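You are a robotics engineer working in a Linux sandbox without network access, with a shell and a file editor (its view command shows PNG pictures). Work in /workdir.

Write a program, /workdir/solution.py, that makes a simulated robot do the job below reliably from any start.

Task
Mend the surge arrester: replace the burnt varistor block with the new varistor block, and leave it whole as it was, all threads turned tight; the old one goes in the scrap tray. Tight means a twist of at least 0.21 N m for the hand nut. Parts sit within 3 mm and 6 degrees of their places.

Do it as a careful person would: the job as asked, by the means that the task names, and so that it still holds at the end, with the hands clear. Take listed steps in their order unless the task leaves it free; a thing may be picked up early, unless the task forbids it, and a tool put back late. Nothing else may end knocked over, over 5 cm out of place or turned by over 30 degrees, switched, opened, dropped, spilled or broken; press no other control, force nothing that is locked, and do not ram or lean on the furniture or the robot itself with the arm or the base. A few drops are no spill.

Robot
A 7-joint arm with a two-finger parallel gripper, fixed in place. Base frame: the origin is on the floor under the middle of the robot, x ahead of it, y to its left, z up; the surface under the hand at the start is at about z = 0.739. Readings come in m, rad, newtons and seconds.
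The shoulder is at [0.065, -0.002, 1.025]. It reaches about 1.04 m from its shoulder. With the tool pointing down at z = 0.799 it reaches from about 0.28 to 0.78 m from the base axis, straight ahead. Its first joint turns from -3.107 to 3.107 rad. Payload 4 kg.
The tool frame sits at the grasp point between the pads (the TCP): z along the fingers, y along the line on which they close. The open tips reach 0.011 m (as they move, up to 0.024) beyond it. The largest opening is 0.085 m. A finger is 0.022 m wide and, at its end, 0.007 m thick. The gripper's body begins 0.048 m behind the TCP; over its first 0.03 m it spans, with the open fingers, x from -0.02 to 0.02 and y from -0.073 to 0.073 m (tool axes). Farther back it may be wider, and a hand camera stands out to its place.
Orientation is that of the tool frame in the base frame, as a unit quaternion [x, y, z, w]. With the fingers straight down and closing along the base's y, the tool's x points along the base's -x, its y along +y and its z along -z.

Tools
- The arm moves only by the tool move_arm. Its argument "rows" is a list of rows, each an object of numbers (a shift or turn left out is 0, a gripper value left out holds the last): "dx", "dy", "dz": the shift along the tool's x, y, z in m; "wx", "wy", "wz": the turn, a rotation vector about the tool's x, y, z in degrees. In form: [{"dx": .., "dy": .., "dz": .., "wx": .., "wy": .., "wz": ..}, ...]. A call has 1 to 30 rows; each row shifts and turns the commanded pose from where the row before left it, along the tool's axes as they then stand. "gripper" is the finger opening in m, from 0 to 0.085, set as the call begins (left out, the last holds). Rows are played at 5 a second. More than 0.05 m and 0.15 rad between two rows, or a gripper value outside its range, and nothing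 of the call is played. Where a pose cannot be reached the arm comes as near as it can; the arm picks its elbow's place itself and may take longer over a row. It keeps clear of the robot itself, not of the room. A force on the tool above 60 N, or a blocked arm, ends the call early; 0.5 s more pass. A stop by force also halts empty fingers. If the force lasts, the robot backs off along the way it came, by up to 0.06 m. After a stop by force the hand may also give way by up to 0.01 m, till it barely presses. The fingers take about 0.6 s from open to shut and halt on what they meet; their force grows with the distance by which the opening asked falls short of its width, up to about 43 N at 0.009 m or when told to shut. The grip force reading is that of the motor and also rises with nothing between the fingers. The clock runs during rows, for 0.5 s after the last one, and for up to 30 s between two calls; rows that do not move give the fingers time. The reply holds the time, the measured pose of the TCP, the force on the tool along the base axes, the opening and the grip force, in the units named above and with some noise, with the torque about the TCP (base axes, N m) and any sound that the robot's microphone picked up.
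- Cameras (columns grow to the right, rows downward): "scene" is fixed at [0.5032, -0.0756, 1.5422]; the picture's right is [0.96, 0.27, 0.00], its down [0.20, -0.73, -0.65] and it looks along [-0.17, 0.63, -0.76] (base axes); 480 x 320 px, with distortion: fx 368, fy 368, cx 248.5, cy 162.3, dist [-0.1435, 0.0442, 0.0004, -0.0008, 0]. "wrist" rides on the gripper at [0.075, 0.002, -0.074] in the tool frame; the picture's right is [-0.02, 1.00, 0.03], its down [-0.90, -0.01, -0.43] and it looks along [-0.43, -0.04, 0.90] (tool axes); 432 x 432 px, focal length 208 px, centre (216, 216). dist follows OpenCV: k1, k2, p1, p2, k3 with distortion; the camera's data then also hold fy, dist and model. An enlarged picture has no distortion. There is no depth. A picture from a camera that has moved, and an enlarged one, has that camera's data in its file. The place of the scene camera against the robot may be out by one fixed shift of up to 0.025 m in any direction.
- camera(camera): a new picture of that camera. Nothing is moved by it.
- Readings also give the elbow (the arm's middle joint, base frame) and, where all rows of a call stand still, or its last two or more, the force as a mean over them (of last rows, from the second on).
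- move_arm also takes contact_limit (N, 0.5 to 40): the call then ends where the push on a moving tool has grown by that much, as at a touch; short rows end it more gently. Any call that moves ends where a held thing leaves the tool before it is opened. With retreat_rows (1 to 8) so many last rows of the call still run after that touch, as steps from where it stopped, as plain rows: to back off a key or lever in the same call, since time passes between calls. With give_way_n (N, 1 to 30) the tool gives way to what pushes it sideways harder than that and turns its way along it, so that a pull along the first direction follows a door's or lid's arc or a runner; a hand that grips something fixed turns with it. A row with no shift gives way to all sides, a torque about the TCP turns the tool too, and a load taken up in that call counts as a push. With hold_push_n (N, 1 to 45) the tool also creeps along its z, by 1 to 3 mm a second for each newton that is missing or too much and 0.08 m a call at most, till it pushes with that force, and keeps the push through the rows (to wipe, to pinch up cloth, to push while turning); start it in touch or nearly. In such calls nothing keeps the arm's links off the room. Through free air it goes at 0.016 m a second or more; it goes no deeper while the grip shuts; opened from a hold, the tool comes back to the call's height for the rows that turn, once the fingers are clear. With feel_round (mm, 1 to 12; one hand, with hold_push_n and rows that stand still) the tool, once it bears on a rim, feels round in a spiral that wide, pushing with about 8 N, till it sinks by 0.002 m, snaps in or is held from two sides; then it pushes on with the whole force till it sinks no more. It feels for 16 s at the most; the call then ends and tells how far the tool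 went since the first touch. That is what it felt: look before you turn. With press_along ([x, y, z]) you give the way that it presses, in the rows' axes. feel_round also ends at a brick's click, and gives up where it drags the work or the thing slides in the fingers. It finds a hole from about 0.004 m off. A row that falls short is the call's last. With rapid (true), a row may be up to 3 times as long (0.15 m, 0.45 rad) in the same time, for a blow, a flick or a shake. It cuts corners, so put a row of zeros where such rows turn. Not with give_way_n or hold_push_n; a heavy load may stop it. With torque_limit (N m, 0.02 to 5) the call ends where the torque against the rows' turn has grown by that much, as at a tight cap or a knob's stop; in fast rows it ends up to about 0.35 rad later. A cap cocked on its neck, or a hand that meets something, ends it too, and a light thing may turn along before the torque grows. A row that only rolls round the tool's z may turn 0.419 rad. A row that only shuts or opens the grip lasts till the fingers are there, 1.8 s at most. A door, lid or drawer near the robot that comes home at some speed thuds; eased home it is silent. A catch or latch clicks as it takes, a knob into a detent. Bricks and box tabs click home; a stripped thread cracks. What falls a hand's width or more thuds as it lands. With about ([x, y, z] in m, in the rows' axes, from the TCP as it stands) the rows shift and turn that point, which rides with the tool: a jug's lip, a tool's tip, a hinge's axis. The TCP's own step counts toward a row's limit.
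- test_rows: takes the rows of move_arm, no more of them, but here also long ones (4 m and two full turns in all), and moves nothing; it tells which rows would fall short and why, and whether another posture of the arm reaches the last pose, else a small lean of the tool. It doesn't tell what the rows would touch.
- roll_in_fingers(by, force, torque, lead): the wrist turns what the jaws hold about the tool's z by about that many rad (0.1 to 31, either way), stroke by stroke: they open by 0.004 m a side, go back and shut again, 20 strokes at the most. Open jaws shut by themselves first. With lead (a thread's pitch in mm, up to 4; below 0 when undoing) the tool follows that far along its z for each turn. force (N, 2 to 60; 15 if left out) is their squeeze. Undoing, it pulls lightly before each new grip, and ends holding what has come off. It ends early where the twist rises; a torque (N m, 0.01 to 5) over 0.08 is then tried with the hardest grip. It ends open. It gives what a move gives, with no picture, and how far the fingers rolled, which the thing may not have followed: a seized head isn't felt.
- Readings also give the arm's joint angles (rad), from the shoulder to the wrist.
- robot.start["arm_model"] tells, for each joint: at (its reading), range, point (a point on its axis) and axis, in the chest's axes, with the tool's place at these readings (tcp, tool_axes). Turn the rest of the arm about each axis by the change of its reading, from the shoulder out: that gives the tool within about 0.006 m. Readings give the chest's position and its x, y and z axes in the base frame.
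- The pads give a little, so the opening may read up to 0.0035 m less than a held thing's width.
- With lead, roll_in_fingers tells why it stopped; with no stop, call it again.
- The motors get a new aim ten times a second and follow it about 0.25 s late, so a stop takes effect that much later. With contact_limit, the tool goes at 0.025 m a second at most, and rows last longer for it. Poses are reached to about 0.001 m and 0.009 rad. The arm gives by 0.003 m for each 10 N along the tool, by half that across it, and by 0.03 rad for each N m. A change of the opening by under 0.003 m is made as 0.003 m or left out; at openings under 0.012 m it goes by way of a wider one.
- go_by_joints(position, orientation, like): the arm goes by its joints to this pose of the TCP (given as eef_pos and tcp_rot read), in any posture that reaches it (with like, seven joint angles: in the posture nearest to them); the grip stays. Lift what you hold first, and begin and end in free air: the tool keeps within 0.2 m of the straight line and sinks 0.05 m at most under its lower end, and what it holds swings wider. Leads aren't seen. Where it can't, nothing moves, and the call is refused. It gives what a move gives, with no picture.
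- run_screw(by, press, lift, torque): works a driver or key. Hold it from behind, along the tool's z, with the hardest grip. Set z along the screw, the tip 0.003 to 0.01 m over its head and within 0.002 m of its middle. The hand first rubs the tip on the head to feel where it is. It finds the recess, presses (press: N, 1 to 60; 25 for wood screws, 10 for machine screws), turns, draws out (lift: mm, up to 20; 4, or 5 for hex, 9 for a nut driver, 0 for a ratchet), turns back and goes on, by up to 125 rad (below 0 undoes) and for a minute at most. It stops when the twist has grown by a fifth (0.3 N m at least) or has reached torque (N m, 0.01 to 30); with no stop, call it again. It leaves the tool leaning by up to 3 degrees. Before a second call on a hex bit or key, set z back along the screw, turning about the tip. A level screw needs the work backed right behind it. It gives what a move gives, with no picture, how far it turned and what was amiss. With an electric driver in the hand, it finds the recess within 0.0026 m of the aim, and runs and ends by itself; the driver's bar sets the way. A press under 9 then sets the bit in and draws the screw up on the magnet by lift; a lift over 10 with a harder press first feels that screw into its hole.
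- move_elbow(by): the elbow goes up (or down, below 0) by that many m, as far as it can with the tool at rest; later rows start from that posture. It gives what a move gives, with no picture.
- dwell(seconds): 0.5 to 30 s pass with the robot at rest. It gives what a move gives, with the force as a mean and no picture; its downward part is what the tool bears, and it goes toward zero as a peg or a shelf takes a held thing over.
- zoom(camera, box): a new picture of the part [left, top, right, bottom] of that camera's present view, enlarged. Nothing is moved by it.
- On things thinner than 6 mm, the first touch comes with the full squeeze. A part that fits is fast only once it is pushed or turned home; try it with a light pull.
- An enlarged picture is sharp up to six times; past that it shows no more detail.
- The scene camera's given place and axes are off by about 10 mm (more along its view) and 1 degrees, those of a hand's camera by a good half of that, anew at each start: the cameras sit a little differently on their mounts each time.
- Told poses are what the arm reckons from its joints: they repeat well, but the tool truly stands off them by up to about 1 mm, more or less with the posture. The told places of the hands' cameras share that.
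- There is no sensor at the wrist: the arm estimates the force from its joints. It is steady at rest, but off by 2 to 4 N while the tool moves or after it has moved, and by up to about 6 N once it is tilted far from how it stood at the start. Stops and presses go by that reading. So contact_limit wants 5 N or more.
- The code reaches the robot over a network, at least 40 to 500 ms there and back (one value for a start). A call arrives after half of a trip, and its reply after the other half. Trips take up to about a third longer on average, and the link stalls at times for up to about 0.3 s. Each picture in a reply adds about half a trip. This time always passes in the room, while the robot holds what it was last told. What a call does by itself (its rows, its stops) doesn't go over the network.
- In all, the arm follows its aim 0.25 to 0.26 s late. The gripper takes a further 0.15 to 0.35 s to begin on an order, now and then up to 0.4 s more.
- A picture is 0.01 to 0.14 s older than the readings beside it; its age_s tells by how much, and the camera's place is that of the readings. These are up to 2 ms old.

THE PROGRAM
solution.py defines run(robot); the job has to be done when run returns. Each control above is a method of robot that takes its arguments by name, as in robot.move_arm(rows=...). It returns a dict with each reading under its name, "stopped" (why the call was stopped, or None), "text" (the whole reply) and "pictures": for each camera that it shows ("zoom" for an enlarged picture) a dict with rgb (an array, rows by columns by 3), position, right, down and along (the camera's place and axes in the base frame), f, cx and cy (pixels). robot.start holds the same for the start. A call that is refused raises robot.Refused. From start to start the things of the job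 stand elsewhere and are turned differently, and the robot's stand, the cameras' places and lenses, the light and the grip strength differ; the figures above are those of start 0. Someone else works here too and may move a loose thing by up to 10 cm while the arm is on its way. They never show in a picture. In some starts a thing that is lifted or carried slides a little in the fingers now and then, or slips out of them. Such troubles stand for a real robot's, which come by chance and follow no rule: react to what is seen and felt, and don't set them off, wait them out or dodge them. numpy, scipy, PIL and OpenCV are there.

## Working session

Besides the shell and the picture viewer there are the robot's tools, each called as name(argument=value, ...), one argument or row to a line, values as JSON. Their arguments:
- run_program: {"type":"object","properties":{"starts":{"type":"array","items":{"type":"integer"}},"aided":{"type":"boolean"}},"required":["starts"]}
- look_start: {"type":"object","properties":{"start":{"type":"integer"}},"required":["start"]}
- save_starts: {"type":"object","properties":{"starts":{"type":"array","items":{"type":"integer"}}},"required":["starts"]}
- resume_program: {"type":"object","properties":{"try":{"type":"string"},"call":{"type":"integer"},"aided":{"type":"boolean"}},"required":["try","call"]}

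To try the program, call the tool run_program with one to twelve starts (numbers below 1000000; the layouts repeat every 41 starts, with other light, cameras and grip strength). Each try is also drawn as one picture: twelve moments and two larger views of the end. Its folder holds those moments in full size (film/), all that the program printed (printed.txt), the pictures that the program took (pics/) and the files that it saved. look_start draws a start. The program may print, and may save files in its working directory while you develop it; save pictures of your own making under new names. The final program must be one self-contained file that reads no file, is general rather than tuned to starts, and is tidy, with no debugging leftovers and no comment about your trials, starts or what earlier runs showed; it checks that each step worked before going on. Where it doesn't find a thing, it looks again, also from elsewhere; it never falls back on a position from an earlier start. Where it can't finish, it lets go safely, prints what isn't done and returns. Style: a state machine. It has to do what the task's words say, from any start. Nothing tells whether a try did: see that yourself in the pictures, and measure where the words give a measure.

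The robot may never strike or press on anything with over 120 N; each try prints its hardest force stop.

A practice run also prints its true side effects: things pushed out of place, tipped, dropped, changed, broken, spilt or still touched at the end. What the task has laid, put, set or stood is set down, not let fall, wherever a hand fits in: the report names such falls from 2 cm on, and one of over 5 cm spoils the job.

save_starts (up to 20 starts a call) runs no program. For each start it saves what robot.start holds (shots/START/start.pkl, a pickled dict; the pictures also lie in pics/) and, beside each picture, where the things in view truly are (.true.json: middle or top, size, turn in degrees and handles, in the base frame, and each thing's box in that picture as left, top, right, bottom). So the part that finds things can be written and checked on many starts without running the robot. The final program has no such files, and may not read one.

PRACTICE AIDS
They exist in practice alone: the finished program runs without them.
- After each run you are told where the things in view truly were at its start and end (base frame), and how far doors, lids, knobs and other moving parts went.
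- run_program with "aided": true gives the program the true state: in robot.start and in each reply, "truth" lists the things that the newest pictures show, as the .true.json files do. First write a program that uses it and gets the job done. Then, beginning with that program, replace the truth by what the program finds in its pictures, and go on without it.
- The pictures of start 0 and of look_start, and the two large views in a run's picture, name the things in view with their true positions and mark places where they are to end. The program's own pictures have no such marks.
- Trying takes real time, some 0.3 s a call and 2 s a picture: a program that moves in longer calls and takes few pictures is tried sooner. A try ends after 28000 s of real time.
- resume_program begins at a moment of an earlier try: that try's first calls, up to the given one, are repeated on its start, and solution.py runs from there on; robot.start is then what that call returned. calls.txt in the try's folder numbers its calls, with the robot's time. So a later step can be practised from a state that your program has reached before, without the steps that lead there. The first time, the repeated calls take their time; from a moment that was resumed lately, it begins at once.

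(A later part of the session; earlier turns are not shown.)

View /workdir/v/a.png

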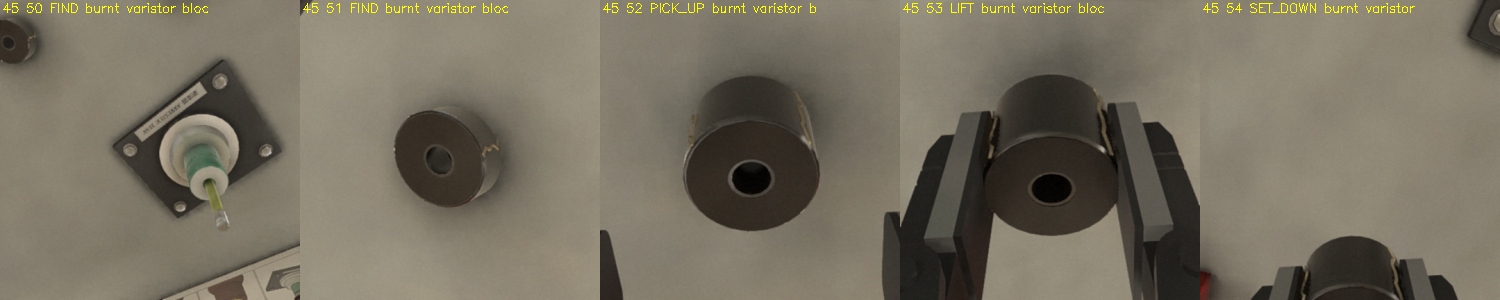

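```bash
cd /workdir && wc -l src/* && cat src/a_head.py src/b_shapes.py src/c_vision.py
```

```text
   82 src/a_head.py
  123 src/b_shapes.py
  132 src/c_vision.py
   71 src/d_calib.py
  125 src/e_finding.py
  192 src/f_arm.py
   82 src/g_bench.py
  265 src/h_handler.py
  370 src/k_repair.py
 1442 total
"""Mend the surge arrester: take it apart, swap the burnt varistor block, build it up again.

Lengths are in m and angles in rad, in the robot's base frame, unless a comment says otherwise.
"""
from collections import Counter
from contextlib import suppress
from dataclasses import dataclass, field
from enum import Enum, auto
from functools import cached_property
from itertools import product

import cv2
import numpy as np
from scipy import ndimage
from scipy.optimize import least_squares
from scipy.spatial import Delaunay
from scipy.spatial.distance import cdist
from scipy.spatial.transform import Rotation

MM = 0.001
UP = np.array([0.0, 0.0, 1.0])
LEVEL = 1 - UP


class GiveUp(Exception):
    """The job cannot be finished."""


class Slipped(Exception):
    """The part is not in the fingers any more."""


class Hindered(Exception):
    """A move through free air ended early."""


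def unit(v):
    return v / np.linalg.norm(v, axis=-1, keepdims=True)


def length(v):
    return np.linalg.norm(v, axis=-1)


def angle_between(a, b):
    return np.arctan2(length(np.cross(a, b)), a @ b)


def heading(angle):
    return np.array([np.cos(angle), np.sin(angle), 0.0])


def at_height(point, z):
    return np.array([point[0], point[1], z])


def wrap(angle):
    return (angle + np.pi) % (2 * np.pi) - np.pi


def frame_about(axis, toward):
    """Axes (as columns) with z along axis and x as near to toward as can be."""
    y = unit(np.cross(axis, toward + 1e-9))
    return np.column_stack([np.cross(y, axis), y, axis])


def circle(radius, z, count):
    angles = np.linspace(0, 2 * np.pi, count, endpoint=False)
    return np.column_stack([radius * np.cos(angles), radius * np.sin(angles), np.full(count, z)])


@dataclass
class Pose:
    """Where a round part is: its middle, and its axis from foot to top."""
    centre: np.ndarray
    axis: np.ndarray = field(default_factory=UP.copy)

    @property
    def lean(self):
        return np.arccos(np.clip(self.axis[2], -1, 1))


# ---------------------------------------------------------------- the parts

class Shape:
    """A bored, turned part. Its wall and its rims are (radius, height over the foot) in mm."""

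    def __init__(self, wall, bore, rims, scale, width=None):
        wall, rims = np.array(wall) * scale * MM, np.array(rims) * scale * MM
        self.scale, self.height, self.radius, self.bore = scale, wall[-1, 1], wall[:, 0].max(), bore * scale * MM
        self.width = width * scale * MM if width else 2 * self.radius
        self.span = max(self.radius, self.height / 2)
        self.wall, self.rims = wall - [0, self.height / 2], rims - [0, self.height / 2]

    def radius_at(self, z):
        return np.interp(z, self.wall[:, 1], self.wall[:, 0])

    def in_sight(self, points, eye):
        """Which points the part itself does not hide from the eye (all in the part's frame)."""
        steps = np.geomspace(0.6 * MM, 2.5 * self.span, 30)
        path = points[:, None] + unit(eye - points)[:, None] * steps[:, None]
        r, z = length(path[..., :2]), path[..., 2]
        skin = 0.15 * MM
        solid = (abs(z) < self.height / 2 - skin) & (r > self.bore + skin) & (r < self.radius_at(z) - skin)
        return ~solid.any(1)

    def outline(self, pose, eye):
        """Points (from the part's middle) on the edges that the eye sees, and tangents as long as each one counts."""
        frame = frame_about(pose.axis, eye - pose.centre)
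        eye = (eye - pose.centre) @ frame
        points = [circle(r, z, 40) for r, z in self.rims]
        tangents = [np.cross(UP, unit(p * [1, 1, 0])) for p in points]
        z = np.arange(-self.height / 2 + MM, self.height / 2 - MM, 1.5 * MM)
        r = self.radius_at(z)
        slope = (self.radius_at(z + 0.1 * MM) - r) / (0.1 * MM)
        cos = (r + slope * (eye[2] - z)) / eye[0]
        z, r, slope, cos = (v[abs(cos) < 1] for v in (z, r, slope, cos))
        for sin in (np.sqrt(1 - cos ** 2), -np.sqrt(1 - cos ** 2)):
            points.append(np.column_stack([r * cos, r * sin, z]))
            tangents.append(unit(np.cross(np.column_stack([cos, sin, -slope]), eye - points[-1])))
        points, tangents = np.vstack(points), np.vstack(tangents)
        seen = self.in_sight(points, eye)
        apparent = unit(points[seen] - eye) * length(eye)
        crowding = np.exp(-(cdist(apparent, apparent) / (3 * MM)) ** 2).sum(1, keepdims=True)
        return points[seen] @ frame.T, tangents[seen] @ frame.T / crowding

    def rest_height(self, lean):
        """The height of the middle over a floor on which the part bears at this lean."""
        return (self.wall @ [np.sin(lean), -np.cos(lean)]).max()

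    def hull(self, pose):
        points = np.vstack([circle(r, z, 8) for r, z in self.wall])
        return pose.centre + points @ frame_about(pose.axis, heading(1.0)).T


def washer(radius, height, chamfer, scale):
    wall = [(radius - chamfer, 0), (radius, chamfer), (radius, height - chamfer), (radius - chamfer, height)]
    return Shape(wall, 4.6, [*wall, (5.35, 0), (5.35, height)], scale)


# Tints (see View.tints) less that of the table.
STEEL, GREEN, BRASS = (0.15, 0.01, 0.0), (-0.33, -0.33, 0.14), (-0.4, 0.22, 0.75)
BROWN, BLACK = (-0.7, 0.36, 0.1), (-1.0, 0.04, 0.02)


@dataclass(eq=False)
class Part:
    name: str
    shape: Shape
    paint: list             # (radius, height) in mm of circles just under its skin, each with its tint
    grip_depth: float       # mm from its top down to the fingertips when it stands
    two_way: bool = True    # whether either end may be its top
    seat: Pose = None       # where it belongs on the rod
    pose: Pose = None       # where it was last seen, None while it is held
    misses: list = field(default_factory=list)      # where the hand came for it in vain

    @property
    def gap(self):
        """How far it is over its seat."""
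        return self.pose.centre[2] - self.seat.centre[2]

    def skin(self, pose, eye):
        """Points (from the part's middle) that face the eye, and the tints that they should have."""
        shape, frame = self.shape, frame_about(pose.axis, eye - pose.centre)
        points = np.vstack([circle(r, z, 12) for r, z, _ in self.paint]) * shape.scale * MM - UP * shape.height / 2
        seen = shape.in_sight(points, (eye - pose.centre) @ frame)
        return points[seen] @ frame.T, np.repeat([tint for *_, tint in self.paint], 12, axis=0)[seen]

    def resting_axes(self):
        ends = [UP, *map(heading, np.arange(0, np.pi, np.pi / 10))]
        return ends if self.two_way else ends + [-end for end in ends]


def make_block(name, scale, face=STEEL, side=GREEN):
    paint = [(10, 0.3, face), (10, 22.4, face), (14.85, 6, side), (14.85, 17, side)]
    return Part(name, washer(15.2, 22.7, 0.65, scale), paint, 19.5)


def make_disc(scale):
    paint = [(10, 0.3, BRASS), (10, 11.1, BRASS), (14.85, 5.7, BRASS)]
    return Part("pressure disc", washer(15.2, 11.4, 0.75, scale), paint, 9.8)


def make_housing(scale):
    crests = (14, 30.5, 47)
    ribs = [(r, z + up) for z in crests for r, up in ((21.2, -2.1), (27.5, -2), (27.5, 0.5), (21.2, 9))]
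    wall = [(21.2, 0), *ribs, (21.2, 78.7), (20.6, 79.3)]
    rims = [(20.6, 79.3), (16.6, 79), (21, 0), (16.6, 0), *((27.5, z) for z in crests)]
    paint = [(18.6, 79, BROWN), (18.6, 0.3, BROWN), (20.9, 68, BROWN), *((24.5, z + 4, BROWN) for z in crests)]
    return Part("porcelain housing", Shape(wall, 16.6, rims, scale, width=42.4), paint, 19, two_way=False)


def make_plate(scale):
    paint = [(14, 0.3, STEEL), (14, 11.1, STEEL), (23.25, 5.7, STEEL)]
    return Part("end plate", washer(23.6, 11.4, 1.2, scale), paint, 9.8)


def make_nut(scale):
    wall = [(7.5, 0), (7.5, 4), (13, 4.1), (13.6, 5), (13.6, 15.7), (12.25, 17.2)]
    rims = [(5.68, 17.3), (4.05, 17.3), (12.25, 17.2), (13.6, 15.7), (13.6, 4.5), (7.5, 0), (4.05, 0)]
    paint = [(9, 16.9, BLACK), (13.3, 10, BLACK), (10.5, 4.35, BLACK),
             (4.9, 16.9, BRASS), (7.2, 2, BRASS), (6.5, 0.3, BRASS)]
    return Part("hand nut", Shape(wall, 4.05, rims, scale), paint, 14.5, two_way=False)


# ---------------------------------------------------------------- pictures

class View:
    """A picture together with the camera that took it."""

    def __init__(self, picture):
        self.rgb = np.asarray(picture["rgb"], np.float32)
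        self.position = np.array(picture["position"], float)
        self.axes = np.column_stack([picture["right"], picture["down"], picture["along"]])
        self.focal = np.array([picture["f"], picture.get("fy", picture["f"])])
        self.centre = np.array([picture["cx"], picture["cy"]]) - 0.5
        self.dist = picture.get("dist")
        self.hidden = np.zeros(self.rgb.shape[:2], np.float32)
        self._edges = {}

    def correct(self, shift, turn):
        self.position = self.position + shift
        self.axes = self.axes @ Rotation.from_rotvec(turn).as_matrix()

    def project(self, points):
        local = (points - self.position) @ self.axes
        flat = local[..., :2] / np.maximum(local[..., 2:], 1e-3)
        if self.dist is not None:
            r2 = np.minimum((flat ** 2).sum(-1, keepdims=True), 1.2)
            flat = flat * (1 + self.dist[0] * r2 + self.dist[1] * r2 ** 2)
        return flat * self.focal + self.centre

    def rays(self, pixels):
        flat = (pixels - self.centre) / self.focal
        return np.concatenate([flat, np.ones_like(flat[..., :1])], -1) @ self.axes.T

    def on_plane(self, pixels, z):
        rays = self.rays(pixels)
        return self.position + rays * (z - self.position[2]) / rays[..., 2:]

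    def pixel_size(self, point):
        return (point - self.position) @ self.axes[:, 2] / self.focal[0]

    def sample(self, image, points, outside=0.0):
        """Values of an image of this view's size where the points appear."""
        pixels = np.clip(self.project(points), -9, 9999).reshape(-1, 2).astype(np.float32)
        rows = np.resize(pixels, (len(pixels) // 1024 + 1, 1024, 2))
        values = cv2.remap(image, rows, None, cv2.INTER_LINEAR, borderValue=(outside,) * 4)
        values = values.reshape(-1, *image.shape[2:])[:len(pixels)]
        return values.reshape(*points.shape[:-1], *image.shape[2:])

    def hide(self, points):
        """Mark what lies behind the convex body that the points span."""
        points = points[(points - self.position) @ self.axes[:, 2] > 5 * MM]
        if len(points):
            cv2.fillConvexPoly(self.hidden, cv2.convexHull(self.project(points).astype(np.int32)), 1.0)

    def shows(self, points):
        return self.sample(self.hidden, points, outside=1.0) < 0.01

    @cached_property
    def tints(self):
        """Each pixel's brightness, red over green, and green over blue, as logarithms."""
        red, green, blue = np.log(cv2.GaussianBlur(self.rgb, (0, 0), 0.7) + 8).transpose(2, 0, 1)
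        return np.dstack([(red + green + blue) / 3, red - green, green - blue])

    def edges(self, blur):
        """Thin edges as (cos, sin) of twice their normal's angle, spread over blur pixels."""
        if not self._edges:
            self._edges[0] = thin_edges(self.rgb)
        blur = max(1.0, round(blur, 1))
        if blur not in self._edges:
            spread = cv2.GaussianBlur(self._edges[0], (0, 0), blur) * float(2.5 * blur)
            self._edges[blur] = spread / np.sqrt(0.6 + 0.4 * (spread ** 2).sum(2, keepdims=True))
        return self._edges[blur]


def thin_edges(rgb):
    smooth = cv2.GaussianBlur(rgb, (0, 0), 1.3)
    gx, gy = cv2.Sobel(smooth, -1, 1, 0), cv2.Sobel(smooth, -1, 0, 1)
    doubled = np.dstack([(gx * gx - gy * gy).sum(2), 2 * (gx * gy).sum(2)])
    power = length(doubled) + 1e-6
    angle = 0.5 * np.arctan2(doubled[..., 1], doubled[..., 0])
    across = np.dstack([np.cos(angle), np.sin(angle)])
    grid = np.dstack(np.indices(power.shape)[::-1]).astype(np.float32)
    ridge = np.ones(power.shape, bool)
    for side in (grid + across, grid - across):
        ridge &= power >= cv2.remap(power, side, None, cv2.INTER_LINEAR)
    grain = 8 * np.percentile(power, 30) + 30
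    weight = ridge * np.clip(np.log(power / grain) / 4, 0, 1)
    return (doubled * (weight / power)[..., None]).astype(np.float32)


def edge_support(view, points, tangents, blur):
    """How well the picture's edges run along the points: near 1 on an edge, near 0 elsewhere."""
    middle = points.reshape(-1, *tangents.shape).mean(0)
    du, dv = unit(view.project(middle + tangents * 1e-4) - view.project(middle) + 1e-9).T
    normals = np.column_stack([dv * dv - du * du, -2 * du * dv])
    return np.average((view.sample(view.edges(blur), points) * normals).sum(-1), axis=-1, weights=length(tangents))


def fit_pose(shape, view, guess, shifts, turns=()):
    """Move the shape from the guess until its edges lie on those of the view.

    Each shift (a vector) and turn (a rotation vector) is one freedom, as long as the doubt about it.
    Returns the pose and the share of its edges that the view bears out.
    """
    freedoms = np.array([[*s, 0, 0, 0] for s in shifts] + [[0, 0, 0, *t] for t in turns], float)
    sweeps = length(freedoms[:, :3]) + length(freedoms[:, 3:]) * shape.span
    random = np.random.default_rng(0)

    def moved(amounts):
        step = amounts @ freedoms
        return Pose(guess.centre + step[:3], Rotation.from_rotvec(step[3:]).apply(guess.axis))

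    best, spread = np.zeros(len(freedoms)), np.eye(len(freedoms))
    for blur, count in ((0.9 * MM, 250), (0.6 * MM, 100), (0.35 * MM, 50), (0.2 * MM, 50)):
        points, tangents = shape.outline(moved(best), view.position)
        points = Rotation.from_rotvec(-best @ freedoms[:, 3:]).apply(points)
        spread = spread + np.diag(np.minimum(1.5 * blur / sweeps, 0.5) ** 2)
        for _ in range(5):
            trials = random.multivariate_normal(best, spread, count * len(freedoms))
            trials[0] = best
            steps = trials @ freedoms
            placed = points @ Rotation.from_rotvec(-steps[:, 3:]).as_matrix() + guess.centre + steps[:, None, :3]
            scores = edge_support(view, placed, tangents, blur / view.pixel_size(guess.centre))
            order = np.argsort(0.004 * (trials ** 2).sum(1) - scores)
            best, score = trials[order[0]], scores[order[0]]
            elite = trials[order[:20]] - best
            spread = 0.1 * spread + 0.7 * elite.T @ elite / len(elite)
    return moved(best), score


def fit_freely(shape, view, guess, turn=0.12):
    return fit_pose(shape, view, guess, np.eye(3) * 3 * MM, frame_about(guess.axis, heading(1.0)).T[:2] * turn)
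```

```bash
cd /workdir && cat src/d_calib.py src/e_finding.py
```

```text
# ---------------------------------------------------------------- the hand camera's true place

def level_grid(centre, half, step):
    """Points of a level square round the centre, rows along x and columns along y."""
    offsets = np.arange(-half, half + step / 2, step)
    x, y = np.meshgrid(offsets, offsets, indexing="ij")
    return centre + np.dstack([x, y, 0 * x])


def find_brass_ring(view, guess, doubt):
    """Pixels round the bright ring on the dark hand nut, which is within doubt of the guess."""
    red = cv2.GaussianBlur(view.rgb[..., 0], (0, 0), 1.0)
    places = level_grid(guess, doubt, 0.5 * MM).reshape(-1, 1, 3)
    best = (0, None, None)
    for size in (0.85, 0.95, 1.05, 1.17, 1.3):
        ring = view.sample(red, places + circle(5 * MM * size, 0, 16))
        knob = view.sample(red, places + np.vstack([circle(r * MM * size, 0, 12) for r in (7, 10.5)]), 255)
        contrast = np.percentile(ring, 25, axis=1) / (np.percentile(knob, 85, axis=1) + 5)
        if contrast.max() > best[0]:
            best = (contrast.max(), places[contrast.argmax(), 0], 5.7 * MM * size)
    contrast, centre, radius = best
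    if contrast < 1.1:
        return None
    outward = circle(1, 0, 36)
    for _ in range(3):
        radii = radius + np.linspace(-0.9, 0.9, 31) * MM
        profile = view.sample(red, centre + outward[:, None] * radii[:, None])
        fall = np.maximum(-np.gradient(profile, axis=1), 0.01) ** 4
        found = (fall * radii).sum(1) / fall.sum(1)
        rim = centre + outward * found[:, None]
        centre, radius = 2 * rim.mean(0) - centre, found.mean()
    return view.project(rim)


def calibrate(sightings, height):
    """Solve for the camera's error from sightings (tool axes, view, ring pixels) of the brass ring.

    Returns the camera's shift (tool axes) and turn (its own axes), the ring's middle, and the misfit.
    """
    _, first_view, first_pixels = sightings[0]
    expected = np.r_[np.zeros(6), first_view.on_plane(first_pixels, height).mean(0), 6 * MM]
    doubts = np.r_[np.repeat([0.006, 0.012, 0.02], 3), 0.5 * MM]

    def misfits(errors):
        shift, turn, centre, radius = np.split(expected + errors * doubts, [3, 6, 9])
        gaps = []
        for tool, view, pixels in sightings:
            eye = view.position + tool @ shift
            rays = Rotation.from_rotvec(view.axes @ turn).apply(view.rays(pixels))
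            gaps.append(length(eye + rays * (centre[2] - eye[2]) / rays[:, 2:] - centre) - radius)
        return np.concatenate(gaps)

    solved = least_squares(lambda errors: np.r_[misfits(errors) / (0.7 * MM), errors], np.zeros(10), loss="soft_l1")
    shift, turn, centre, _ = np.split(expected + solved.x * doubts, [3, 6, 9])
    return shift, turn, centre, misfits(solved.x).std()


def measure_plate(views, ring):
    """The parts' size against the nominal one, and the middle of the end plate under the brass ring."""
    def support(scale):
        plate, pose = make_plate(scale).shape, Pose(ring - UP * 23.2 * MM * scale)
        places = pose.centre + UP * np.arange(-3, 1, 0.1)[:, None] * MM
        scores = 0
        for view in views:
            points, tangents = plate.outline(pose, view.position)
            scores = scores + edge_support(view, places[:, None] + points, tangents, 0.25 * MM / view.pixel_size(ring))
        return scores.max() / len(views), scale, places[scores.argmax()]

    return max(map(support, np.arange(0.85, 1.22, 0.0025)), key=lambda found: found[0])


# ---------------------------------------------------------------- finding things

TILE = 0.028


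def find_arrester(view, centre, half):
    """The foot of the closed arrester in a level square: a brown body on a white flange on a dark base."""
    places = level_grid(centre, half, 4 * MM).reshape(-1, 3)
    toward = np.arctan2(*(view.position - places).T[1::-1])

    def arc(radius, z, span):
        angles = toward[:, None] + np.linspace(-span, span, 9)
        offsets = np.dstack([radius * np.cos(angles), radius * np.sin(angles), np.full_like(angles, z)])
        return np.sort(view.sample(view.tints, places[:, None] + offsets * MM), axis=1).T

    table, base, flange, body = arc(90, 0, 1.9), arc(46, 7, 1.9), arc(32, 14, 1.6), arc(23, 70, 0.8)
    cues = [flange[0, 2] - base[0, 5], 1.5 * (table[0, 4] - base[0, 5]),
            flange[0, 2] - body[0, 5], 3 * (body[1, 2] - flange[1, 4])]
    scores = np.prod(np.clip(cues, 0, 1.2), axis=0) ** 0.25 * view.shows(places)
    return places[scores.argmax()] if scores.max() > 0.45 else None


def alike(tints, wanted):
    """From 1 where the tints are the wanted one, light and shade allowed for, down to 0."""
    leeway = [0.45, 0.1, 0.1] + abs(wanted) * [0, 0.3, 0.3]
    return np.exp(-0.5 * (((tints - wanted) / leeway) ** 2).sum(-1))


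def is_plain(view, points):
    """Which points lie on an even patch of the picture."""
    pixel = view.pixel_size(points.reshape(-1, 3).mean(0))
    tints = cv2.GaussianBlur(view.tints, (0, 0), 1.2 * MM / pixel)
    slope = length(np.dstack(np.gradient(tints, axis=(0, 1)))) * float(MM / pixel)
    return view.sample(slope, points, outside=1.0) < 0.012


def find_bare_table(view, grid, cell):
    """The cells of the grid in wide, even stretches that have the colour found round its middle."""
    plain, tints = is_plain(view, grid) & view.shows(grid), view.sample(view.tints, grid)
    patches, count = ndimage.label(ndimage.distance_transform_edt(plain, cell) > 0.02)
    central = (patches > 0) & (length(grid - grid.mean((0, 1))) < 0.25)
    bare = np.zeros_like(plain)
    for patch in (patches == number for number in range(1, count + 1)):
        if patch.sum() * cell ** 2 > 0.01 and (patch & central).any():
            bare |= patch & (alike(np.median(tints[patch], 0), np.median(tints[central], 0)) > 0.6)
    return plain & (ndimage.distance_transform_edt(~bare, cell) < 0.022)


@dataclass
class Rectangle:
    """A level rectangle: its middle, the heading of its first side, and its half sides."""
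    centre: np.ndarray
    yaw: float
    half: np.ndarray

    @property
    def axes(self):
        return np.column_stack([heading(self.yaw), heading(self.yaw + np.pi / 2)])

    def local(self, points):
        return (points - self.centre) @ self.axes

    def outside(self, points):
        """How far the points are outside, seen from above; below zero for those inside."""
        return (abs(self.local(points)) - self.half).max(-1)


def find_leaflet(view, is_bare, foot):
    """The ground under the leaflet that leans back behind the arrester; its first side points away."""
    along, back = np.arange(-0.45, 0.45, 5 * MM), np.arange(0.06, 0.24, 2 * MM)
    best = (15, None, None, None)
    for yaw in azimuth(foot) + np.arange(-0.8, 0.8, 0.01):
        away = heading(yaw)
        lines = foot + back[:, None, None] * away + along[:, None] * heading(yaw + np.pi / 2)
        shadow, paper = (view.sample(view.tints, lines + side * away)[..., 0] for side in (-3 * MM, 3 * MM))
        step = np.clip((paper - shadow) / 0.15, -1, 1) * ~is_bare(lines + 0.03 * away)
        votes = (step * is_bare(lines - 0.03 * away)).sum(1)
        if votes.max() > best[0]:
            best = (votes.max(), yaw, lines[votes.argmax()], step[votes.argmax()])
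    _, yaw, line, step = best
    if line is None:
        return None
    gathered = np.cumsum(np.maximum(step, 0) - 0.35)
    last = (gathered - np.minimum.accumulate(gathered)).argmax()
    ends = line[[gathered[:last + 1].argmin(), last]]
    return Rectangle(ends.mean(0) + 0.1 * heading(yaw), yaw, np.array([0.1, length(ends[1] - ends[0]) / 2]))


def find_tray(view, grid, cell, table_tint):
    """The red tray: where the picture is red both at the height of its foot and of its rim."""
    red = np.minimum(*(view.sample(view.tints, grid + UP * z)[..., 1] for z in (0, 0.028))) - table_tint[1] > 0.45
    red = ndimage.binary_opening(ndimage.binary_fill_holes(red), iterations=round(0.01 / cell))
    outlines, _ = cv2.findContours(red.T.astype(np.uint8, order="C"), cv2.RETR_EXTERNAL, cv2.CHAIN_APPROX_SIMPLE)
    for outline in sorted(outlines, key=cv2.contourArea, reverse=True):
        middle, sides, angle = cv2.minAreaRect(outline)
        half = np.array(sides) * cell / 2
        if 0.04 < half.min() and 0.058 < half.max() < 0.11:
            return Rectangle(grid[0, 0] + np.r_[middle, 0] * cell, np.radians(angle), half)
    return None


def likeness(part, view, table_tint, pose, shifts=np.zeros((1, 3)), blur=0.5 * MM):
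    """For each shift of the pose, how much the view looks like the part there, by outline and colour."""
    middles = pose.centre + shifts[:, None]
    points, tangents = part.shape.outline(pose, view.position)
    skin, tints = part.skin(pose, view.position)
    edges = edge_support(view, middles + points, tangents, blur / view.pixel_size(pose.centre))
    seen = view.sample(view.tints, middles + skin) - table_tint
    mirrors_tray = seen[..., 1] > 0.45 + np.maximum(tints[:, 1], 0)
    return edges * np.where(mirrors_tray, 0.3, alike(seen, tints)).mean(-1)


def resting_poses(part, view, table_tint, tiles):
    """For each way to rest on each tile of the floor, the likeness and pose that suit best; the best first."""
    shifts, found = level_grid(np.zeros(3), TILE / 2, 2 * MM).reshape(-1, 3), []
    for tile in tiles:
        if length(view.sample(view.edges(2.0), tile + 1.6 * shifts + UP * part.shape.height / 2)).mean() < 0.03:
            continue
        for axis in part.resting_axes():
            centre = tile + UP * part.shape.rest_height(np.arccos(axis[2]))
            scores = likeness(part, view, table_tint, Pose(centre, axis), shifts, 1.3 * MM)
            found.append((scores.max(), Pose(centre + shifts[scores.argmax()], axis)))
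    return sorted(found, key=lambda entry: -entry[0])
```

```bash
cd /workdir && cat src/f_arm.py src/g_bench.py
```

```text
# ---------------------------------------------------------------- the arm and its hand

SHOULDER = np.array([0.06, 0.0, 1.025])
UPPER_ARM, FOREARM, HAND = 0.4208, 0.3143, 0.3095
WIDEST = 0.085
PAD_HALF_WIDTH = 0.011


def azimuth(point):
    return np.arctan2(point[1] - SHOULDER[1], point[0] - SHOULDER[0])


def fingertip(gap):
    """How far beyond the TCP the fingers end at this opening."""
    return np.sqrt(0.057 ** 2 - (gap / 2 - 0.005) ** 2) - 0.032


@dataclass(frozen=True, eq=False)
class Tool:
    """A pose of the TCP whose fingers close on a level line; they lean by tilt toward the heading yaw."""
    position: np.ndarray
    yaw: float
    tilt: float = 0.0

    @classmethod
    def at(cls, point, offset, yaw, tilt=0.0):
        """The pose that has the point at this offset in its axes."""
        return cls(point - cls(point, yaw, tilt).axes @ offset, yaw, tilt)

    @cached_property
    def axes(self):
        return Rotation.from_euler("ZY", [self.yaw, -self.tilt]).as_matrix() * [-1, 1, -1]

    @property
    def wrist(self):
        return self.position - HAND * self.axes[:, 2] - SHOULDER

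    def shifted(self, by):
        return Tool(self.position + by, self.yaw, self.tilt)

    def no_lower_than(self, z):
        return self.shifted(UP * max(0.0, z - self.position[2]))

    def within_reach(self):
        spare = np.sqrt(0.715 ** 2 - self.wrist[2] ** 2) - length(self.wrist[:2])
        return self.shifted(unit(self.wrist * LEVEL) * min(spare, 0.0))

    def unwound(self):
        """The same pose, its yaw counted so that the last joint turns to it without passing its stop."""
        middle = azimuth(self.position) - np.pi
        return Tool(self.position, middle + wrap(self.yaw - middle), self.tilt)

    def way_to(self, goal, step=0.04):
        shift, turn = goal.position - self.position, np.array([goal.yaw - self.yaw, goal.tilt - self.tilt])
        count = int(max(length(shift) / step, length(turn) / 0.12)) + 1
        return [Tool(self.position + shift * share, *(turn * share + [self.yaw, self.tilt]))
                for share in np.arange(1, count + 1) / count]

    def strain(self):
        """Near zero for a pose that is easy on the arm, infinite for one beyond it."""
        reach, out = length(self.wrist), unit(self.wrist * LEVEL)
        if not 0.28 < reach < 0.734:
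            return np.inf
        slope = np.arcsin(self.wrist[2] / reach) - np.arccos(
            (FOREARM ** 2 + reach ** 2 - UPPER_ARM ** 2) / (2 * FOREARM * reach))
        forearm = out * np.cos(slope) + UP * np.sin(slope)
        x, y, z = self.axes.T
        hinge = np.cross(forearm, z)
        twist, bend = angle_between(hinge, np.cross(UP, out)), angle_between(forearm, z)
        roll = abs(np.arctan2(hinge @ x, -hinge @ y))
        if twist > 1.8 or not 0.15 < bend < 1.9 or roll > 2.85:
            return np.inf
        beyond_ease = [(reach - 0.69) / 0.015, (twist - 1.1) / 0.5, (0.5 - bend) / 0.25, (roll - 2.3) / 0.4]
        return (np.maximum(beyond_ease, 0) ** 2).sum()


class Arm:
    """Moves the robot and keeps its latest readings."""

    def __init__(self, robot):
        self.robot = robot
        self.read(robot.start)

    def read(self, reply):
        self.position = np.array(reply["eef_pos"])
        self.axes = Rotation.from_quat(reply["tcp_rot"]).as_matrix()
        self.gap = reply["finger_gap"]
        about = azimuth(self.position) - np.pi + reply["joint angles"][6]
        yaw = about + wrap(np.arctan2(-self.axes[0, 1], self.axes[1, 1]) - about)
        self.tool = Tool(self.position, yaw, np.arctan2(-self.axes[2, 0], -self.axes[2, 2]))

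    def call(self, control, **arguments):
        reply = getattr(self.robot, control)(**arguments)
        self.read(reply)
        if "left the tool" in reply["text"]:
            raise Slipped
        return reply

    def follow(self, way, **options):
        """Go through the poses and come to rest. Tells whether the last one was reached."""
        rows, position, axes = [], self.position, self.axes
        for pose in [*way, way[-1]]:
            shift = (pose.position - position) @ axes
            turn = np.degrees(Rotation.from_matrix(axes.T @ pose.axes).as_rotvec())
            rows.append(dict(zip(("dx", "dy", "dz", "wx", "wy", "wz"), map(float, [*shift, *turn]))))
            position, axes = pose.position, pose.axes
        for first in range(0, len(rows), 30):
            reply = self.call("move_arm", rows=rows[first:first + 30], **options)
            if reply["stopped"] or "out of reach" in reply["text"]:
                return False
        return True

    def move(self, goal, step=0.04, **options):
        """A straight move, turning the short way."""
        goal = Tool(goal.position, self.tool.yaw + wrap(goal.yaw - self.tool.yaw), goal.tilt)
        return self.follow(self.tool.way_to(goal, step), **options)

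    def feel_down(self, goal):
        """Go to the goal or until something is touched. Returns the height that is left."""
        self.move(goal, step=4 * MM, contact_limit=7)
        return self.position[2] - goal.position[2]

    def feel_round(self):
        """Press down lightly and feel round in a spiral, till what is held sinks over what it bears on."""
        down = (-UP @ self.axes).tolist()
        self.call("move_arm", rows=[{"dx": 0.0}], hold_push_n=8, feel_round=4, press_along=down)

    def grip(self, gap):
        self.call("move_arm", rows=[{"dx": 0.0}], gripper=float(np.clip(gap, 0, WIDEST)))

    def swing_to(self, goal):
        """Go by the joints to a pose high in free air, ending with the elbow up."""
        turn = azimuth(goal.position)
        like = [turn, 0.4, 0.0, 1.3, 0.0, 1.4, goal.unwound().yaw - turn + np.pi]
        try:
            self.call("go_by_joints", position=goal.position.tolist(), like=[float(angle) for angle in like],
                      orientation=Rotation.from_matrix(goal.axes).as_quat().tolist())
        except self.robot.Refused:
            self.follow(self.tool.way_to(goal.unwound()))


class Hand:
    """The gripper's bulk, and the camera that rides on it."""

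    def __init__(self, arm):
        self.arm = arm
        self.shift, self.turn = np.zeros(3), np.zeros(3)
        self.lens = View(arm.robot.camera(camera="wrist")["pictures"]["wrist"])
        self.lens.position = (self.lens.position - arm.position) @ arm.axes
        self.lens.axes = arm.axes.T @ self.lens.axes

    def correct(self, shift, turn):
        self.shift, self.turn = shift, turn
        self.lens.correct(shift, turn)

    def boxes(self, gap):
        """The hand as boxes, each with its ranges along the tool's x, y and z: first the fingers and the palm."""
        pad, tip, (x, y, z) = gap / 2 / MM, fingertip(gap) / MM, self.lens.position / MM
        finger = np.array([[(-11, 11), (pad, pad + 7.5), (tip - 38, tip)],
                           [(-14, 14), (pad, pad + 14), (tip - 40, tip - 16)],
                           [(-15, 15), (pad, pad + 30), (-48, tip - 38)]])
        rest = [[(-22, 22), (-70, 70), (-95, -46)],
                [(-38, 38), (-38, 38), (-250, -92)],
                [(-56, -30), (-20, 20), (-120, -80)],
                [(x - 15, x + 23), (y - 22, y + 22), (-135, z - 2)],
                [(0, 85), (-47, 47), (-165, -135)],
                [(-50, 50), (-50, 50), (-360, -250)]]
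        return np.concatenate([finger, finger * [[1], [-1], [1]], rest]) * MM

    def points(self, gap):
        return np.vstack([box_points(box) for box in self.boxes(gap)])

    def look(self, point, half=np.inf):
        """An enlarged picture that reaches half to each side of the point, as far as the camera sees."""
        local, size = (point - self.arm.position) @ self.arm.axes, len(self.lens.rgb)
        reach = int(np.clip(half / self.lens.pixel_size(local), size / 12, size / 2))
        u, v = (int(pixel) for pixel in np.clip(self.lens.project(local), reach, size - reach))
        box = [u - reach, v - reach, u + reach, v + reach]
        view = View(self.arm.robot.zoom(camera="wrist", box=box)["pictures"]["zoom"])
        view.correct(self.arm.axes @ self.shift, self.turn)
        for box in self.boxes(self.arm.gap)[:7]:
            view.hide(self.arm.position + box_points(box) @ self.arm.axes.T)
        return view


def box_points(ranges):
    """Points on the faces of a box."""
    ticks = [np.linspace(low, high, min(int(abs(high - low) / 0.02) * 2 + 3, 11)) for low, high in ranges]
    points = np.stack(np.meshgrid(*ticks), -1).reshape(-1, 3)
    return points[np.isclose(points[..., None], ranges).any((1, 2))]


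# ---------------------------------------------------------------- what stands on the table

class Bench:
    """A map of the table round the arrester, whose foot and scale are known."""

    CELL = 2 * MM
    LEAFLET_SLOPE = 1.45
    TRAY_FLOOR, TRAY_RIM = 0.004, 0.034

    def __init__(self, view, foot, scale):
        self.foot, self.scale = foot, scale
        self.rod_top = foot[2] + 132.5 * MM * scale
        self.grid = level_grid(foot, 0.56, self.CELL)
        self.bare = find_bare_table(view, self.grid, self.CELL)
        self.tint = np.median(view.sample(view.tints, self.grid[self.bare]), axis=0)
        self.top = Delaunay(self.grid[self.bare][::37, :2])
        self.leaflet = find_leaflet(view, self.is_bare, foot)
        self.tray = self.tray_in(view)
        self.parts = []

    def is_bare(self, points):
        cells = np.clip(np.round((points - self.grid[0, 0]) / self.CELL).astype(int), 0, len(self.grid) - 1)
        return self.bare[cells[..., 0], cells[..., 1]]

    def tray_in(self, view):
        return find_tray(view, self.grid, self.CELL, self.tint)

    def off_axis(self, points):
        return length((points - self.foot) * LEVEL)

    def is_on_rod(self, pose):
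        return self.off_axis(pose.centre) < 4 * MM

    def tiles_in(self, view, centre, half):
        """Tiles of the floor round the centre on which the view could show a loose part."""
        if self.leaflet:
            corners = np.array([(-1, -1), (-1, 1), (1, 1), (1, -1)]) * self.leaflet.half
            rise = (corners[:, :1] + self.leaflet.half[0]) * self.LEAFLET_SLOPE
            view.hide(self.leaflet.centre + corners @ self.leaflet.axes.T + UP * rise)
        tiles = level_grid(at_height(centre, self.foot[2] + 2 * MM), half, TILE).reshape(-1, 3)
        corners = tiles[:, None] + circle(TILE / 2, 0, 4)
        return tiles[(view.shows(corners) & (self.top.find_simplex(corners[..., :2]) >= 0)).any(1)]

    def posts(self):
        """The arrester's base, its rod and the parts as upright cylinders: middle, radius, top."""
        for radius, top in ((54, 7), (37, 14), (27, 29), (6, 134)):
            yield self.foot, radius * MM * self.scale, self.foot[2] + top * MM * self.scale
        for part in self.parts:
            if part.pose:
                hull = part.shape.hull(part.pose)
                yield part.pose.centre, length((hull - part.pose.centre) * LEVEL).max(), hull[:, 2].max()

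    def overlap(self, points, margin, but=None):
        """How far the points must rise to clear the table and all on it (but one pose) with a margin sideways."""
        tops = np.full(points.shape[:-1], self.foot[2])
        for centre, radius, top in self.posts():
            if not (but and centre is but.centre):
                tops[(length(points[..., :2] - centre[:2]) < radius + margin) & (tops < top)] = top
        if self.tray:
            outside = self.tray.outside(points) + 3 * MM
            tray = np.where(abs(outside) < 4 * MM + margin, self.TRAY_RIM, self.TRAY_FLOOR * (outside < 0))
            tops = np.maximum(tops, self.foot[2] + tray)
        if self.leaflet:
            behind = self.leaflet.local(points)[..., 0] + self.leaflet.half[0] + margin
            sheet = (self.leaflet.outside(points) < margin) * behind * self.LEAFLET_SLOPE
            tops = np.maximum(tops, self.foot[2] + sheet)
        return (tops - points[..., 2]).max(-1)

    def free_spot(self, part):
        """A place near the arrester and easy to reach, with room for a part and the hand."""
        room = ndimage.distance_transform_edt(self.bare, self.CELL)
        for centre, radius, top in self.posts():
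            keep_off = radius + 0.2 * (top - self.foot[2]) - 0.02
            room = np.minimum(room, length(self.grid[..., :2] - centre[:2]) - keep_off)
        awkward = np.maximum(abs(length(self.grid[..., :2] - SHOULDER[:2]) - 0.53) - 0.07, 0)
        cost = abs(self.off_axis(self.grid) - 0.13 - part.shape.height) + 10 * np.maximum(0.08 - room, 0) + 5 * awkward
        return self.grid.reshape(-1, 3)[cost.argmin()]

    def rule_out(self, spot):
        self.bare &= length(self.grid - spot) > 0.02
```

```bash
cd /workdir && cat src/h_handler.py
```

```text
# ---------------------------------------------------------------- handling one part

YAWS = np.radians(np.arange(-360, 0, 7.5))
TILTS = np.radians([0, 10, -10, 20, -20, 30, -30, 35, -40, -48, -55])
PLUMB = np.radians(4)
HOVER = 0.04
SEEN = 0.25
SEATED = 3 * MM

# Room left round the hand, spare opening of the fingers, and the cost of making do with that little.
FITS = ((0.012, 0.02, 0.0), (0.004, 0.014, 1.0), (-0.002, 0.008, 12.0))


@dataclass
class Stance:
    """A pose in which to take or leave a part, with the fingers' opening for it."""
    tool: Tool
    gap: float
    cost: float


def overlook(point, distance=0.4, turn=-0.4):
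    """A pose high over the table from which the hand's camera sees all round the point."""
    point = point + heading(azimuth(point)) * max(0.0, 0.44 - length(point[:2] - SHOULDER[:2]))
    return Tool.at(point, (-0.03, 0, distance), azimuth(point) + turn, 0.1).within_reach()


def upright_tilt(hold):
    """The tool's tilt at which a part that is held so (a pose in the tool's axes) stands upright."""
    return np.arctan2(-hold.axis[0], -hold.axis[2])


class Handler:
    """Plans and makes the hand's moves among the things on the bench."""

    def __init__(self, hand, bench):
        self.arm, self.hand, self.bench = hand.arm, hand, bench
        self.part = self.hold = None

    # -------- planning

    def stances(self, options, part):
        """Those of the options (cost, tool) that the arm can come down to without touching, the best first."""
        ranked = []
        for cost, tool in options:
            carried = self.bench.rod_top + 0.04 + part.shape.height - part.grip_depth * MM * part.shape.scale
            cost += tool.strain() + tool.no_lower_than(carried).strain()
            turn = tool.unwound().yaw - azimuth(tool.position)
            if abs(turn + np.pi) < 3.0:
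                ranked.append((cost + 0.2 * abs(turn + 1.0), tool))
        gaps = [min(part.shape.width + spare, WIDEST) for _, spare, _ in FITS]
        bulks = [self.hand.points(gap) for gap in gaps]
        tries = [(cost + FITS[fit][2], tool, fit) for cost, tool in ranked if cost < np.inf for fit in range(len(FITS))]
        for cost, tool, fit in sorted(tries, key=lambda entry: entry[0]):
            if self.bench.overlap(tool.position + bulks[fit] @ tool.axes.T, FITS[fit][0], but=part.pose) < 0:
                yield Stance(tool, gaps[fit], cost)

    @staticmethod
    def hold_of(part, tool):
        """How the part, where it is now, comes to sit between fingers that close in this pose."""
        axis = part.pose.axis @ tool.axes
        axis = unit(axis * ([0, 1, 0] if abs(axis[1]) > 0.7 else [1, 0, 1]))
        return Pose((part.pose.centre - tool.position) @ tool.axes * [1, 0, 1],
                    -axis if part.two_way and axis[2] > 0 else axis)

    def grasp_options(self, part, tilts):
        shape, pose = part.shape, part.pose
        depth = part.grip_depth * MM * shape.scale
        yaws = (np.arctan2(pose.axis[1], pose.axis[0]) if pose.lean > PLUMB else azimuth(pose.centre)) + YAWS
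        skews = {yaw: abs(pose.axis @ heading(yaw + np.pi / 2)) for yaw in yaws}
        yaws = [yaw for yaw in yaws if skews[yaw] < 0.45]
        waist = pose.centre + pose.axis * (shape.height / 2 - 0.5 * depth)
        for tilt in tilts:
            corner = 7 * MM * np.cos(tilt) + PAD_HALF_WIDTH * abs(np.sin(tilt))
            if pose.lean < 2 * PLUMB:
                rise = corner - 0.5 * depth
            else:
                rise = max(0.0, shape.hull(pose)[:, 2].min() + 2 * MM + corner - waist[2])
            for yaw, spare in product(yaws, (0, 0.15 * depth, 0.35 * depth)):
                tool = Tool.at(waist + UP * (rise + spare), (0, 0, fingertip(shape.width) - 7 * MM), yaw, tilt)
                needed = upright_tilt(self.hold_of(part, tool))
                beyond = abs(needed - np.clip(needed, TILTS.min(), TILTS.max()))
                yield 4 * abs(needed) - needed + 20 * (beyond > 0.2) + spare / MM + 40 * skews[yaw], tool

    def plan_grasp(self, part, for_rod, tilts=TILTS):
        """The best grasp; if it is for the rod and there is any such, one in which the part goes straight on."""
        fallback, suits = None, {}
        for stance in self.stances(self.grasp_options(part, tilts), part):
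            fallback = fallback or stance
            if not for_rod or stance.cost > fallback.cost + 6:
                break
            hold = self.hold_of(part, stance.tool)
            key = round(upright_tilt(hold), 1)
            if key not in suits:
                suits[key] = self.plan_seating(part, hold) is not None
            if suits[key]:
                return stance
        if fallback is None:
            raise GiveUp(f"the hand cannot get at the {part.name}")
        return fallback

    def plan_seating(self, part, hold):
        tilt = upright_tilt(hold)
        if not -PLUMB < tilt < 0.65:
            return None
        options = [(0.0, Tool.at(part.seat.centre, hold.centre, yaw, tilt)) for yaw in azimuth(self.bench.foot) + YAWS]
        stance = next(self.stances(options, part), None)
        return stance if stance and stance.cost < FITS[-1][2] + 8 else None

    def plan_release(self, spots):
        """How to leave the held part on one of the spots: upright, or else lying across the arm's heading."""
        needed, options = upright_tilt(self.hold), []
        tilts = [needed + off for off in (0, -0.1, 0.1, -0.2, 0.2, -np.pi / 2, np.pi / 2)]
        for (rank, spot), tilt, turn in product(enumerate(spots), tilts, YAWS):
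            if TILTS.min() - 0.15 < tilt < TILTS.max() + 0.1:
                pose = Pose(spot, Tool(spot, turn, tilt).axes @ self.hold.axis)
                middle = spot + UP * (self.part.shape.rest_height(pose.lean) + 3 * MM)
                cost = rank + 20 * pose.lean + 20 * pose.axis[0] ** 2
                options.append((cost, Tool.at(middle, self.hold.centre, azimuth(spot) + turn, tilt)))
        return next(self.stances(options, self.part), None)

    # -------- moving

    def clear_height(self, way):
        """The TCP's height at which the hand and what it holds pass over everything on the way."""
        bulk = self.hand.points(self.arm.gap)
        if self.part:
            bulk = np.vstack([bulk, self.part.shape.hull(self.hold)])
        points = np.array([tool.position * LEVEL + bulk @ tool.axes.T for tool in way])
        return self.bench.overlap(points, 0.025).max() + 0.015

    def travel(self, goal):
        """Up, across and down to the goal; by way of easy poses where the direct way is beyond the arm."""
        start, goal = self.arm.tool, goal.unwound()
        easy = [Tool(at_height(SHOULDER + 0.52 * heading(azimuth(end.position)), end.position[2]), end.yaw)
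                for end in (start, goal)]
        for stops in ([start, goal], [start, *easy, goal]):
            height = self.clear_height([start, *way_through(stops)])
            stops = [stop.no_lower_than(height) for stop in stops]
            if all(tool.strain() < np.inf for tool in way_through(stops)):
                break
        way = start.way_to(stops[0], 0.025) + way_through(stops) + stops[-1].way_to(goal, 0.025)
        if not self.arm.follow(way):
            raise Hindered

    def rise(self):
        self.arm.move(self.arm.tool.no_lower_than(self.clear_height([self.arm.tool])), step=0.02)

    def lower(self, tool):
        """Lower the part, which should bear with the tool in this pose. Returns how far short of that it stays."""
        wanted = tool.position + tool.axes @ self.hold.centre
        if self.arm.feel_down(tool.shifted(UP * -0.005)) > 0.008:
            self.check_hold()
        return self.held_pose().centre[2] - wanted[2]

    def close_on(self, part):
        """Grip the part. Tells whether the fingers stopped at its width."""
        self.arm.grip(part.shape.width - 0.012)
        return abs(self.arm.gap - part.shape.width + MM) < 4 * MM

    def take_over(self, part):
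        self.part, self.hold = part, self.hold_of(part, self.arm.tool)
        part.pose, part.misses = None, []

    def let_go(self, gap):
        if self.part:
            self.part.pose = self.held_pose()
        self.part = self.hold = None
        self.arm.grip(gap)

    # -------- looking

    def held_pose(self):
        return Pose(self.arm.position + self.arm.axes @ self.hold.centre, self.arm.axes @ self.hold.axis)

    def look_at(self, part, pose):
        return self.hand.look(pose.centre, part.shape.span + 0.022)

    def check_hold(self):
        """See how the part sits in the fingers, in which it may have slid or turned. Tells whether it was made out."""
        shape, expected = self.part.shape, self.held_pose()
        if self.arm.gap < shape.width - 6 * MM:
            raise Slipped
        view, across = self.look_at(self.part, expected), self.arm.axes[:, 1]
        ways = np.array([UP, across, np.cross(UP, across)]) * MM
        pose, support = fit_pose(shape, view, Pose(expected.centre - 3 * MM * UP, expected.axis), ways * [[7], [0.7], [0.3]])
        turned, better = fit_pose(shape, view, pose, ways * [[3], [0.7], [3]], [0.15 * across])
        print('    hold', (pose.centre - expected.centre) @ self.arm.axes * 1000, round(support, 2), (turned.centre - expected.centre) @ self.arm.axes * 1000, round(angle_between(turned.axis, expected.axis), 3), round(better, 2))  # DEV
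        if max(support, better) < 0.33:
            return False
        if better > support + 0.08:
            pose = Pose(turned.centre, turned.axis if angle_between(turned.axis, pose.axis) > 0.04 else pose.axis)
        self.hold = Pose((pose.centre - self.arm.position) @ self.arm.axes, pose.axis @ self.arm.axes)
        return True

    def sees_room(self, spot, red):
        """Whether the floor round the spot is empty, and the tray's red or not as asked."""
        view = self.hand.look(spot, 0.1)
        view.hide(np.vstack([self.part.shape.hull(self.held_pose()) - slid * UP for slid in (0, 0.01)]))
        floor = level_grid(spot, 0.04, 2 * MM).reshape(-1, 3)
        floor = floor[length(floor - spot) < min(self.part.shape.span + 0.012, 0.04)]
        redness = view.sample(view.tints, floor)[:, 1] - self.bench.tint[1]
        amiss = (length(view.sample(view.edges(1.5), floor)) > 0.45) | ((redness > 0.45) != red)
        print('    ground', len(floor), amiss.sum(), (amiss & view.shows(floor[:, None] + circle(0.01, 0, 6)).all(1)).sum())  # DEV
        return (amiss & view.shows(floor[:, None] + circle(0.01, 0, 6)).all(1)).sum() < 10

    def confirm(self, part, expected):
        """Whether a close look shows the part near the expected pose. If so, its pose is brought up to date."""
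        view, on_rod = self.look_at(part, expected), self.bench.is_on_rod(expected)
        pose, support = fit_pose(part.shape, view, expected, np.diag((0.5, 0.5, 3) if on_rod else (3, 3, 0.02)) * MM)
        print('    confirm', part.name, (pose.centre - expected.centre) * 1000, round(support, 2), round(likeness(part, view, self.bench.tint, pose)[0], 2))  # DEV
        if not on_rod:
            free, better = fit_freely(part.shape, view, pose)
            if better > support + 0.08:
                print('    free', (free.centre - expected.centre) * 1000, free.axis, round(better, 2))  # DEV
                pose, support = Pose(free.centre, free.axis if free.lean > PLUMB else UP), better
        elif not self.bench.is_on_rod(pose) or pose.centre[2] < part.seat.centre[2] - SEATED:
            return False
        if support < 0.33 or support < 0.45 and likeness(part, view, self.bench.tint, pose) < SEEN:
            return False
        part.pose = Pose(at_height(self.bench.foot, pose.centre[2])) if on_rod else pose
        return True

    def search(self, part, centre):
        """The pose of the part if it rests in view round the centre, in whatever way."""
        view, bench = self.hand.look(centre, 0.15), self.bench
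        taken = [bench.foot] + [other.pose.centre for other in bench.parts if other is not part and other.pose]
        tried = []
        for score, rough in resting_poses(part, view, bench.tint, bench.tiles_in(view, centre, 0.2)):
            if score < 0.6 * SEEN or len(tried) == 3:
                break
            if count_near(rough.centre, taken + tried) == 0 and count_near(rough.centre, part.misses) < 2:
                tried.append(rough.centre)
                print('    rough', round(score, 2), rough)  # DEV
                pose = self.examine(part, rough)
                if pose and count_near(pose.centre, part.misses) < 2:
                    return pose
        return None

    def examine(self, part, rough):
        """The part's pose by a close look at a rough one, if it is the part that rests there."""
        view, table = self.look_at(part, rough), self.bench.foot[2]
        tint = self.bench.tint
        guesses = resting_poses(part, view, tint, [at_height(rough.centre, table + 2 * MM)])
        fits = [fit_freely(part.shape, view, guess) for guess in [rough] + [pose for _, pose in guesses[:4]]]
        scores = [(support > 0.4) * likeness(part, view, tint, pose)[0] for pose, support in fits]
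        pose, _ = fits[np.argmax(scores)]
        print('    examine', np.round(scores, 2), np.round([f[1] for f in fits], 2), pose)  # DEV
        if max(scores) < SEEN:
            return None
        axis = UP if pose.lean < 2 * PLUMB else pose.axis
        floor = pose.centre[2] + self.bench.overlap(pose.centre[None], 0, but=part.pose)
        height = min(floor, table + 8 * MM) + part.shape.rest_height(np.arccos(axis[2]))
        return Pose(view.on_plane(view.project(pose.centre), height), axis)


def count_near(point, places):
    return sum(length((place - point) * LEVEL) < 0.022 for place in places)


def way_through(stops):
    """The poses from the first stop on through the others, with a short rest at each."""
    return [tool for here, there in zip(stops, stops[1:]) for tool in (here, *here.way_to(there))] + stops[-1:]
```

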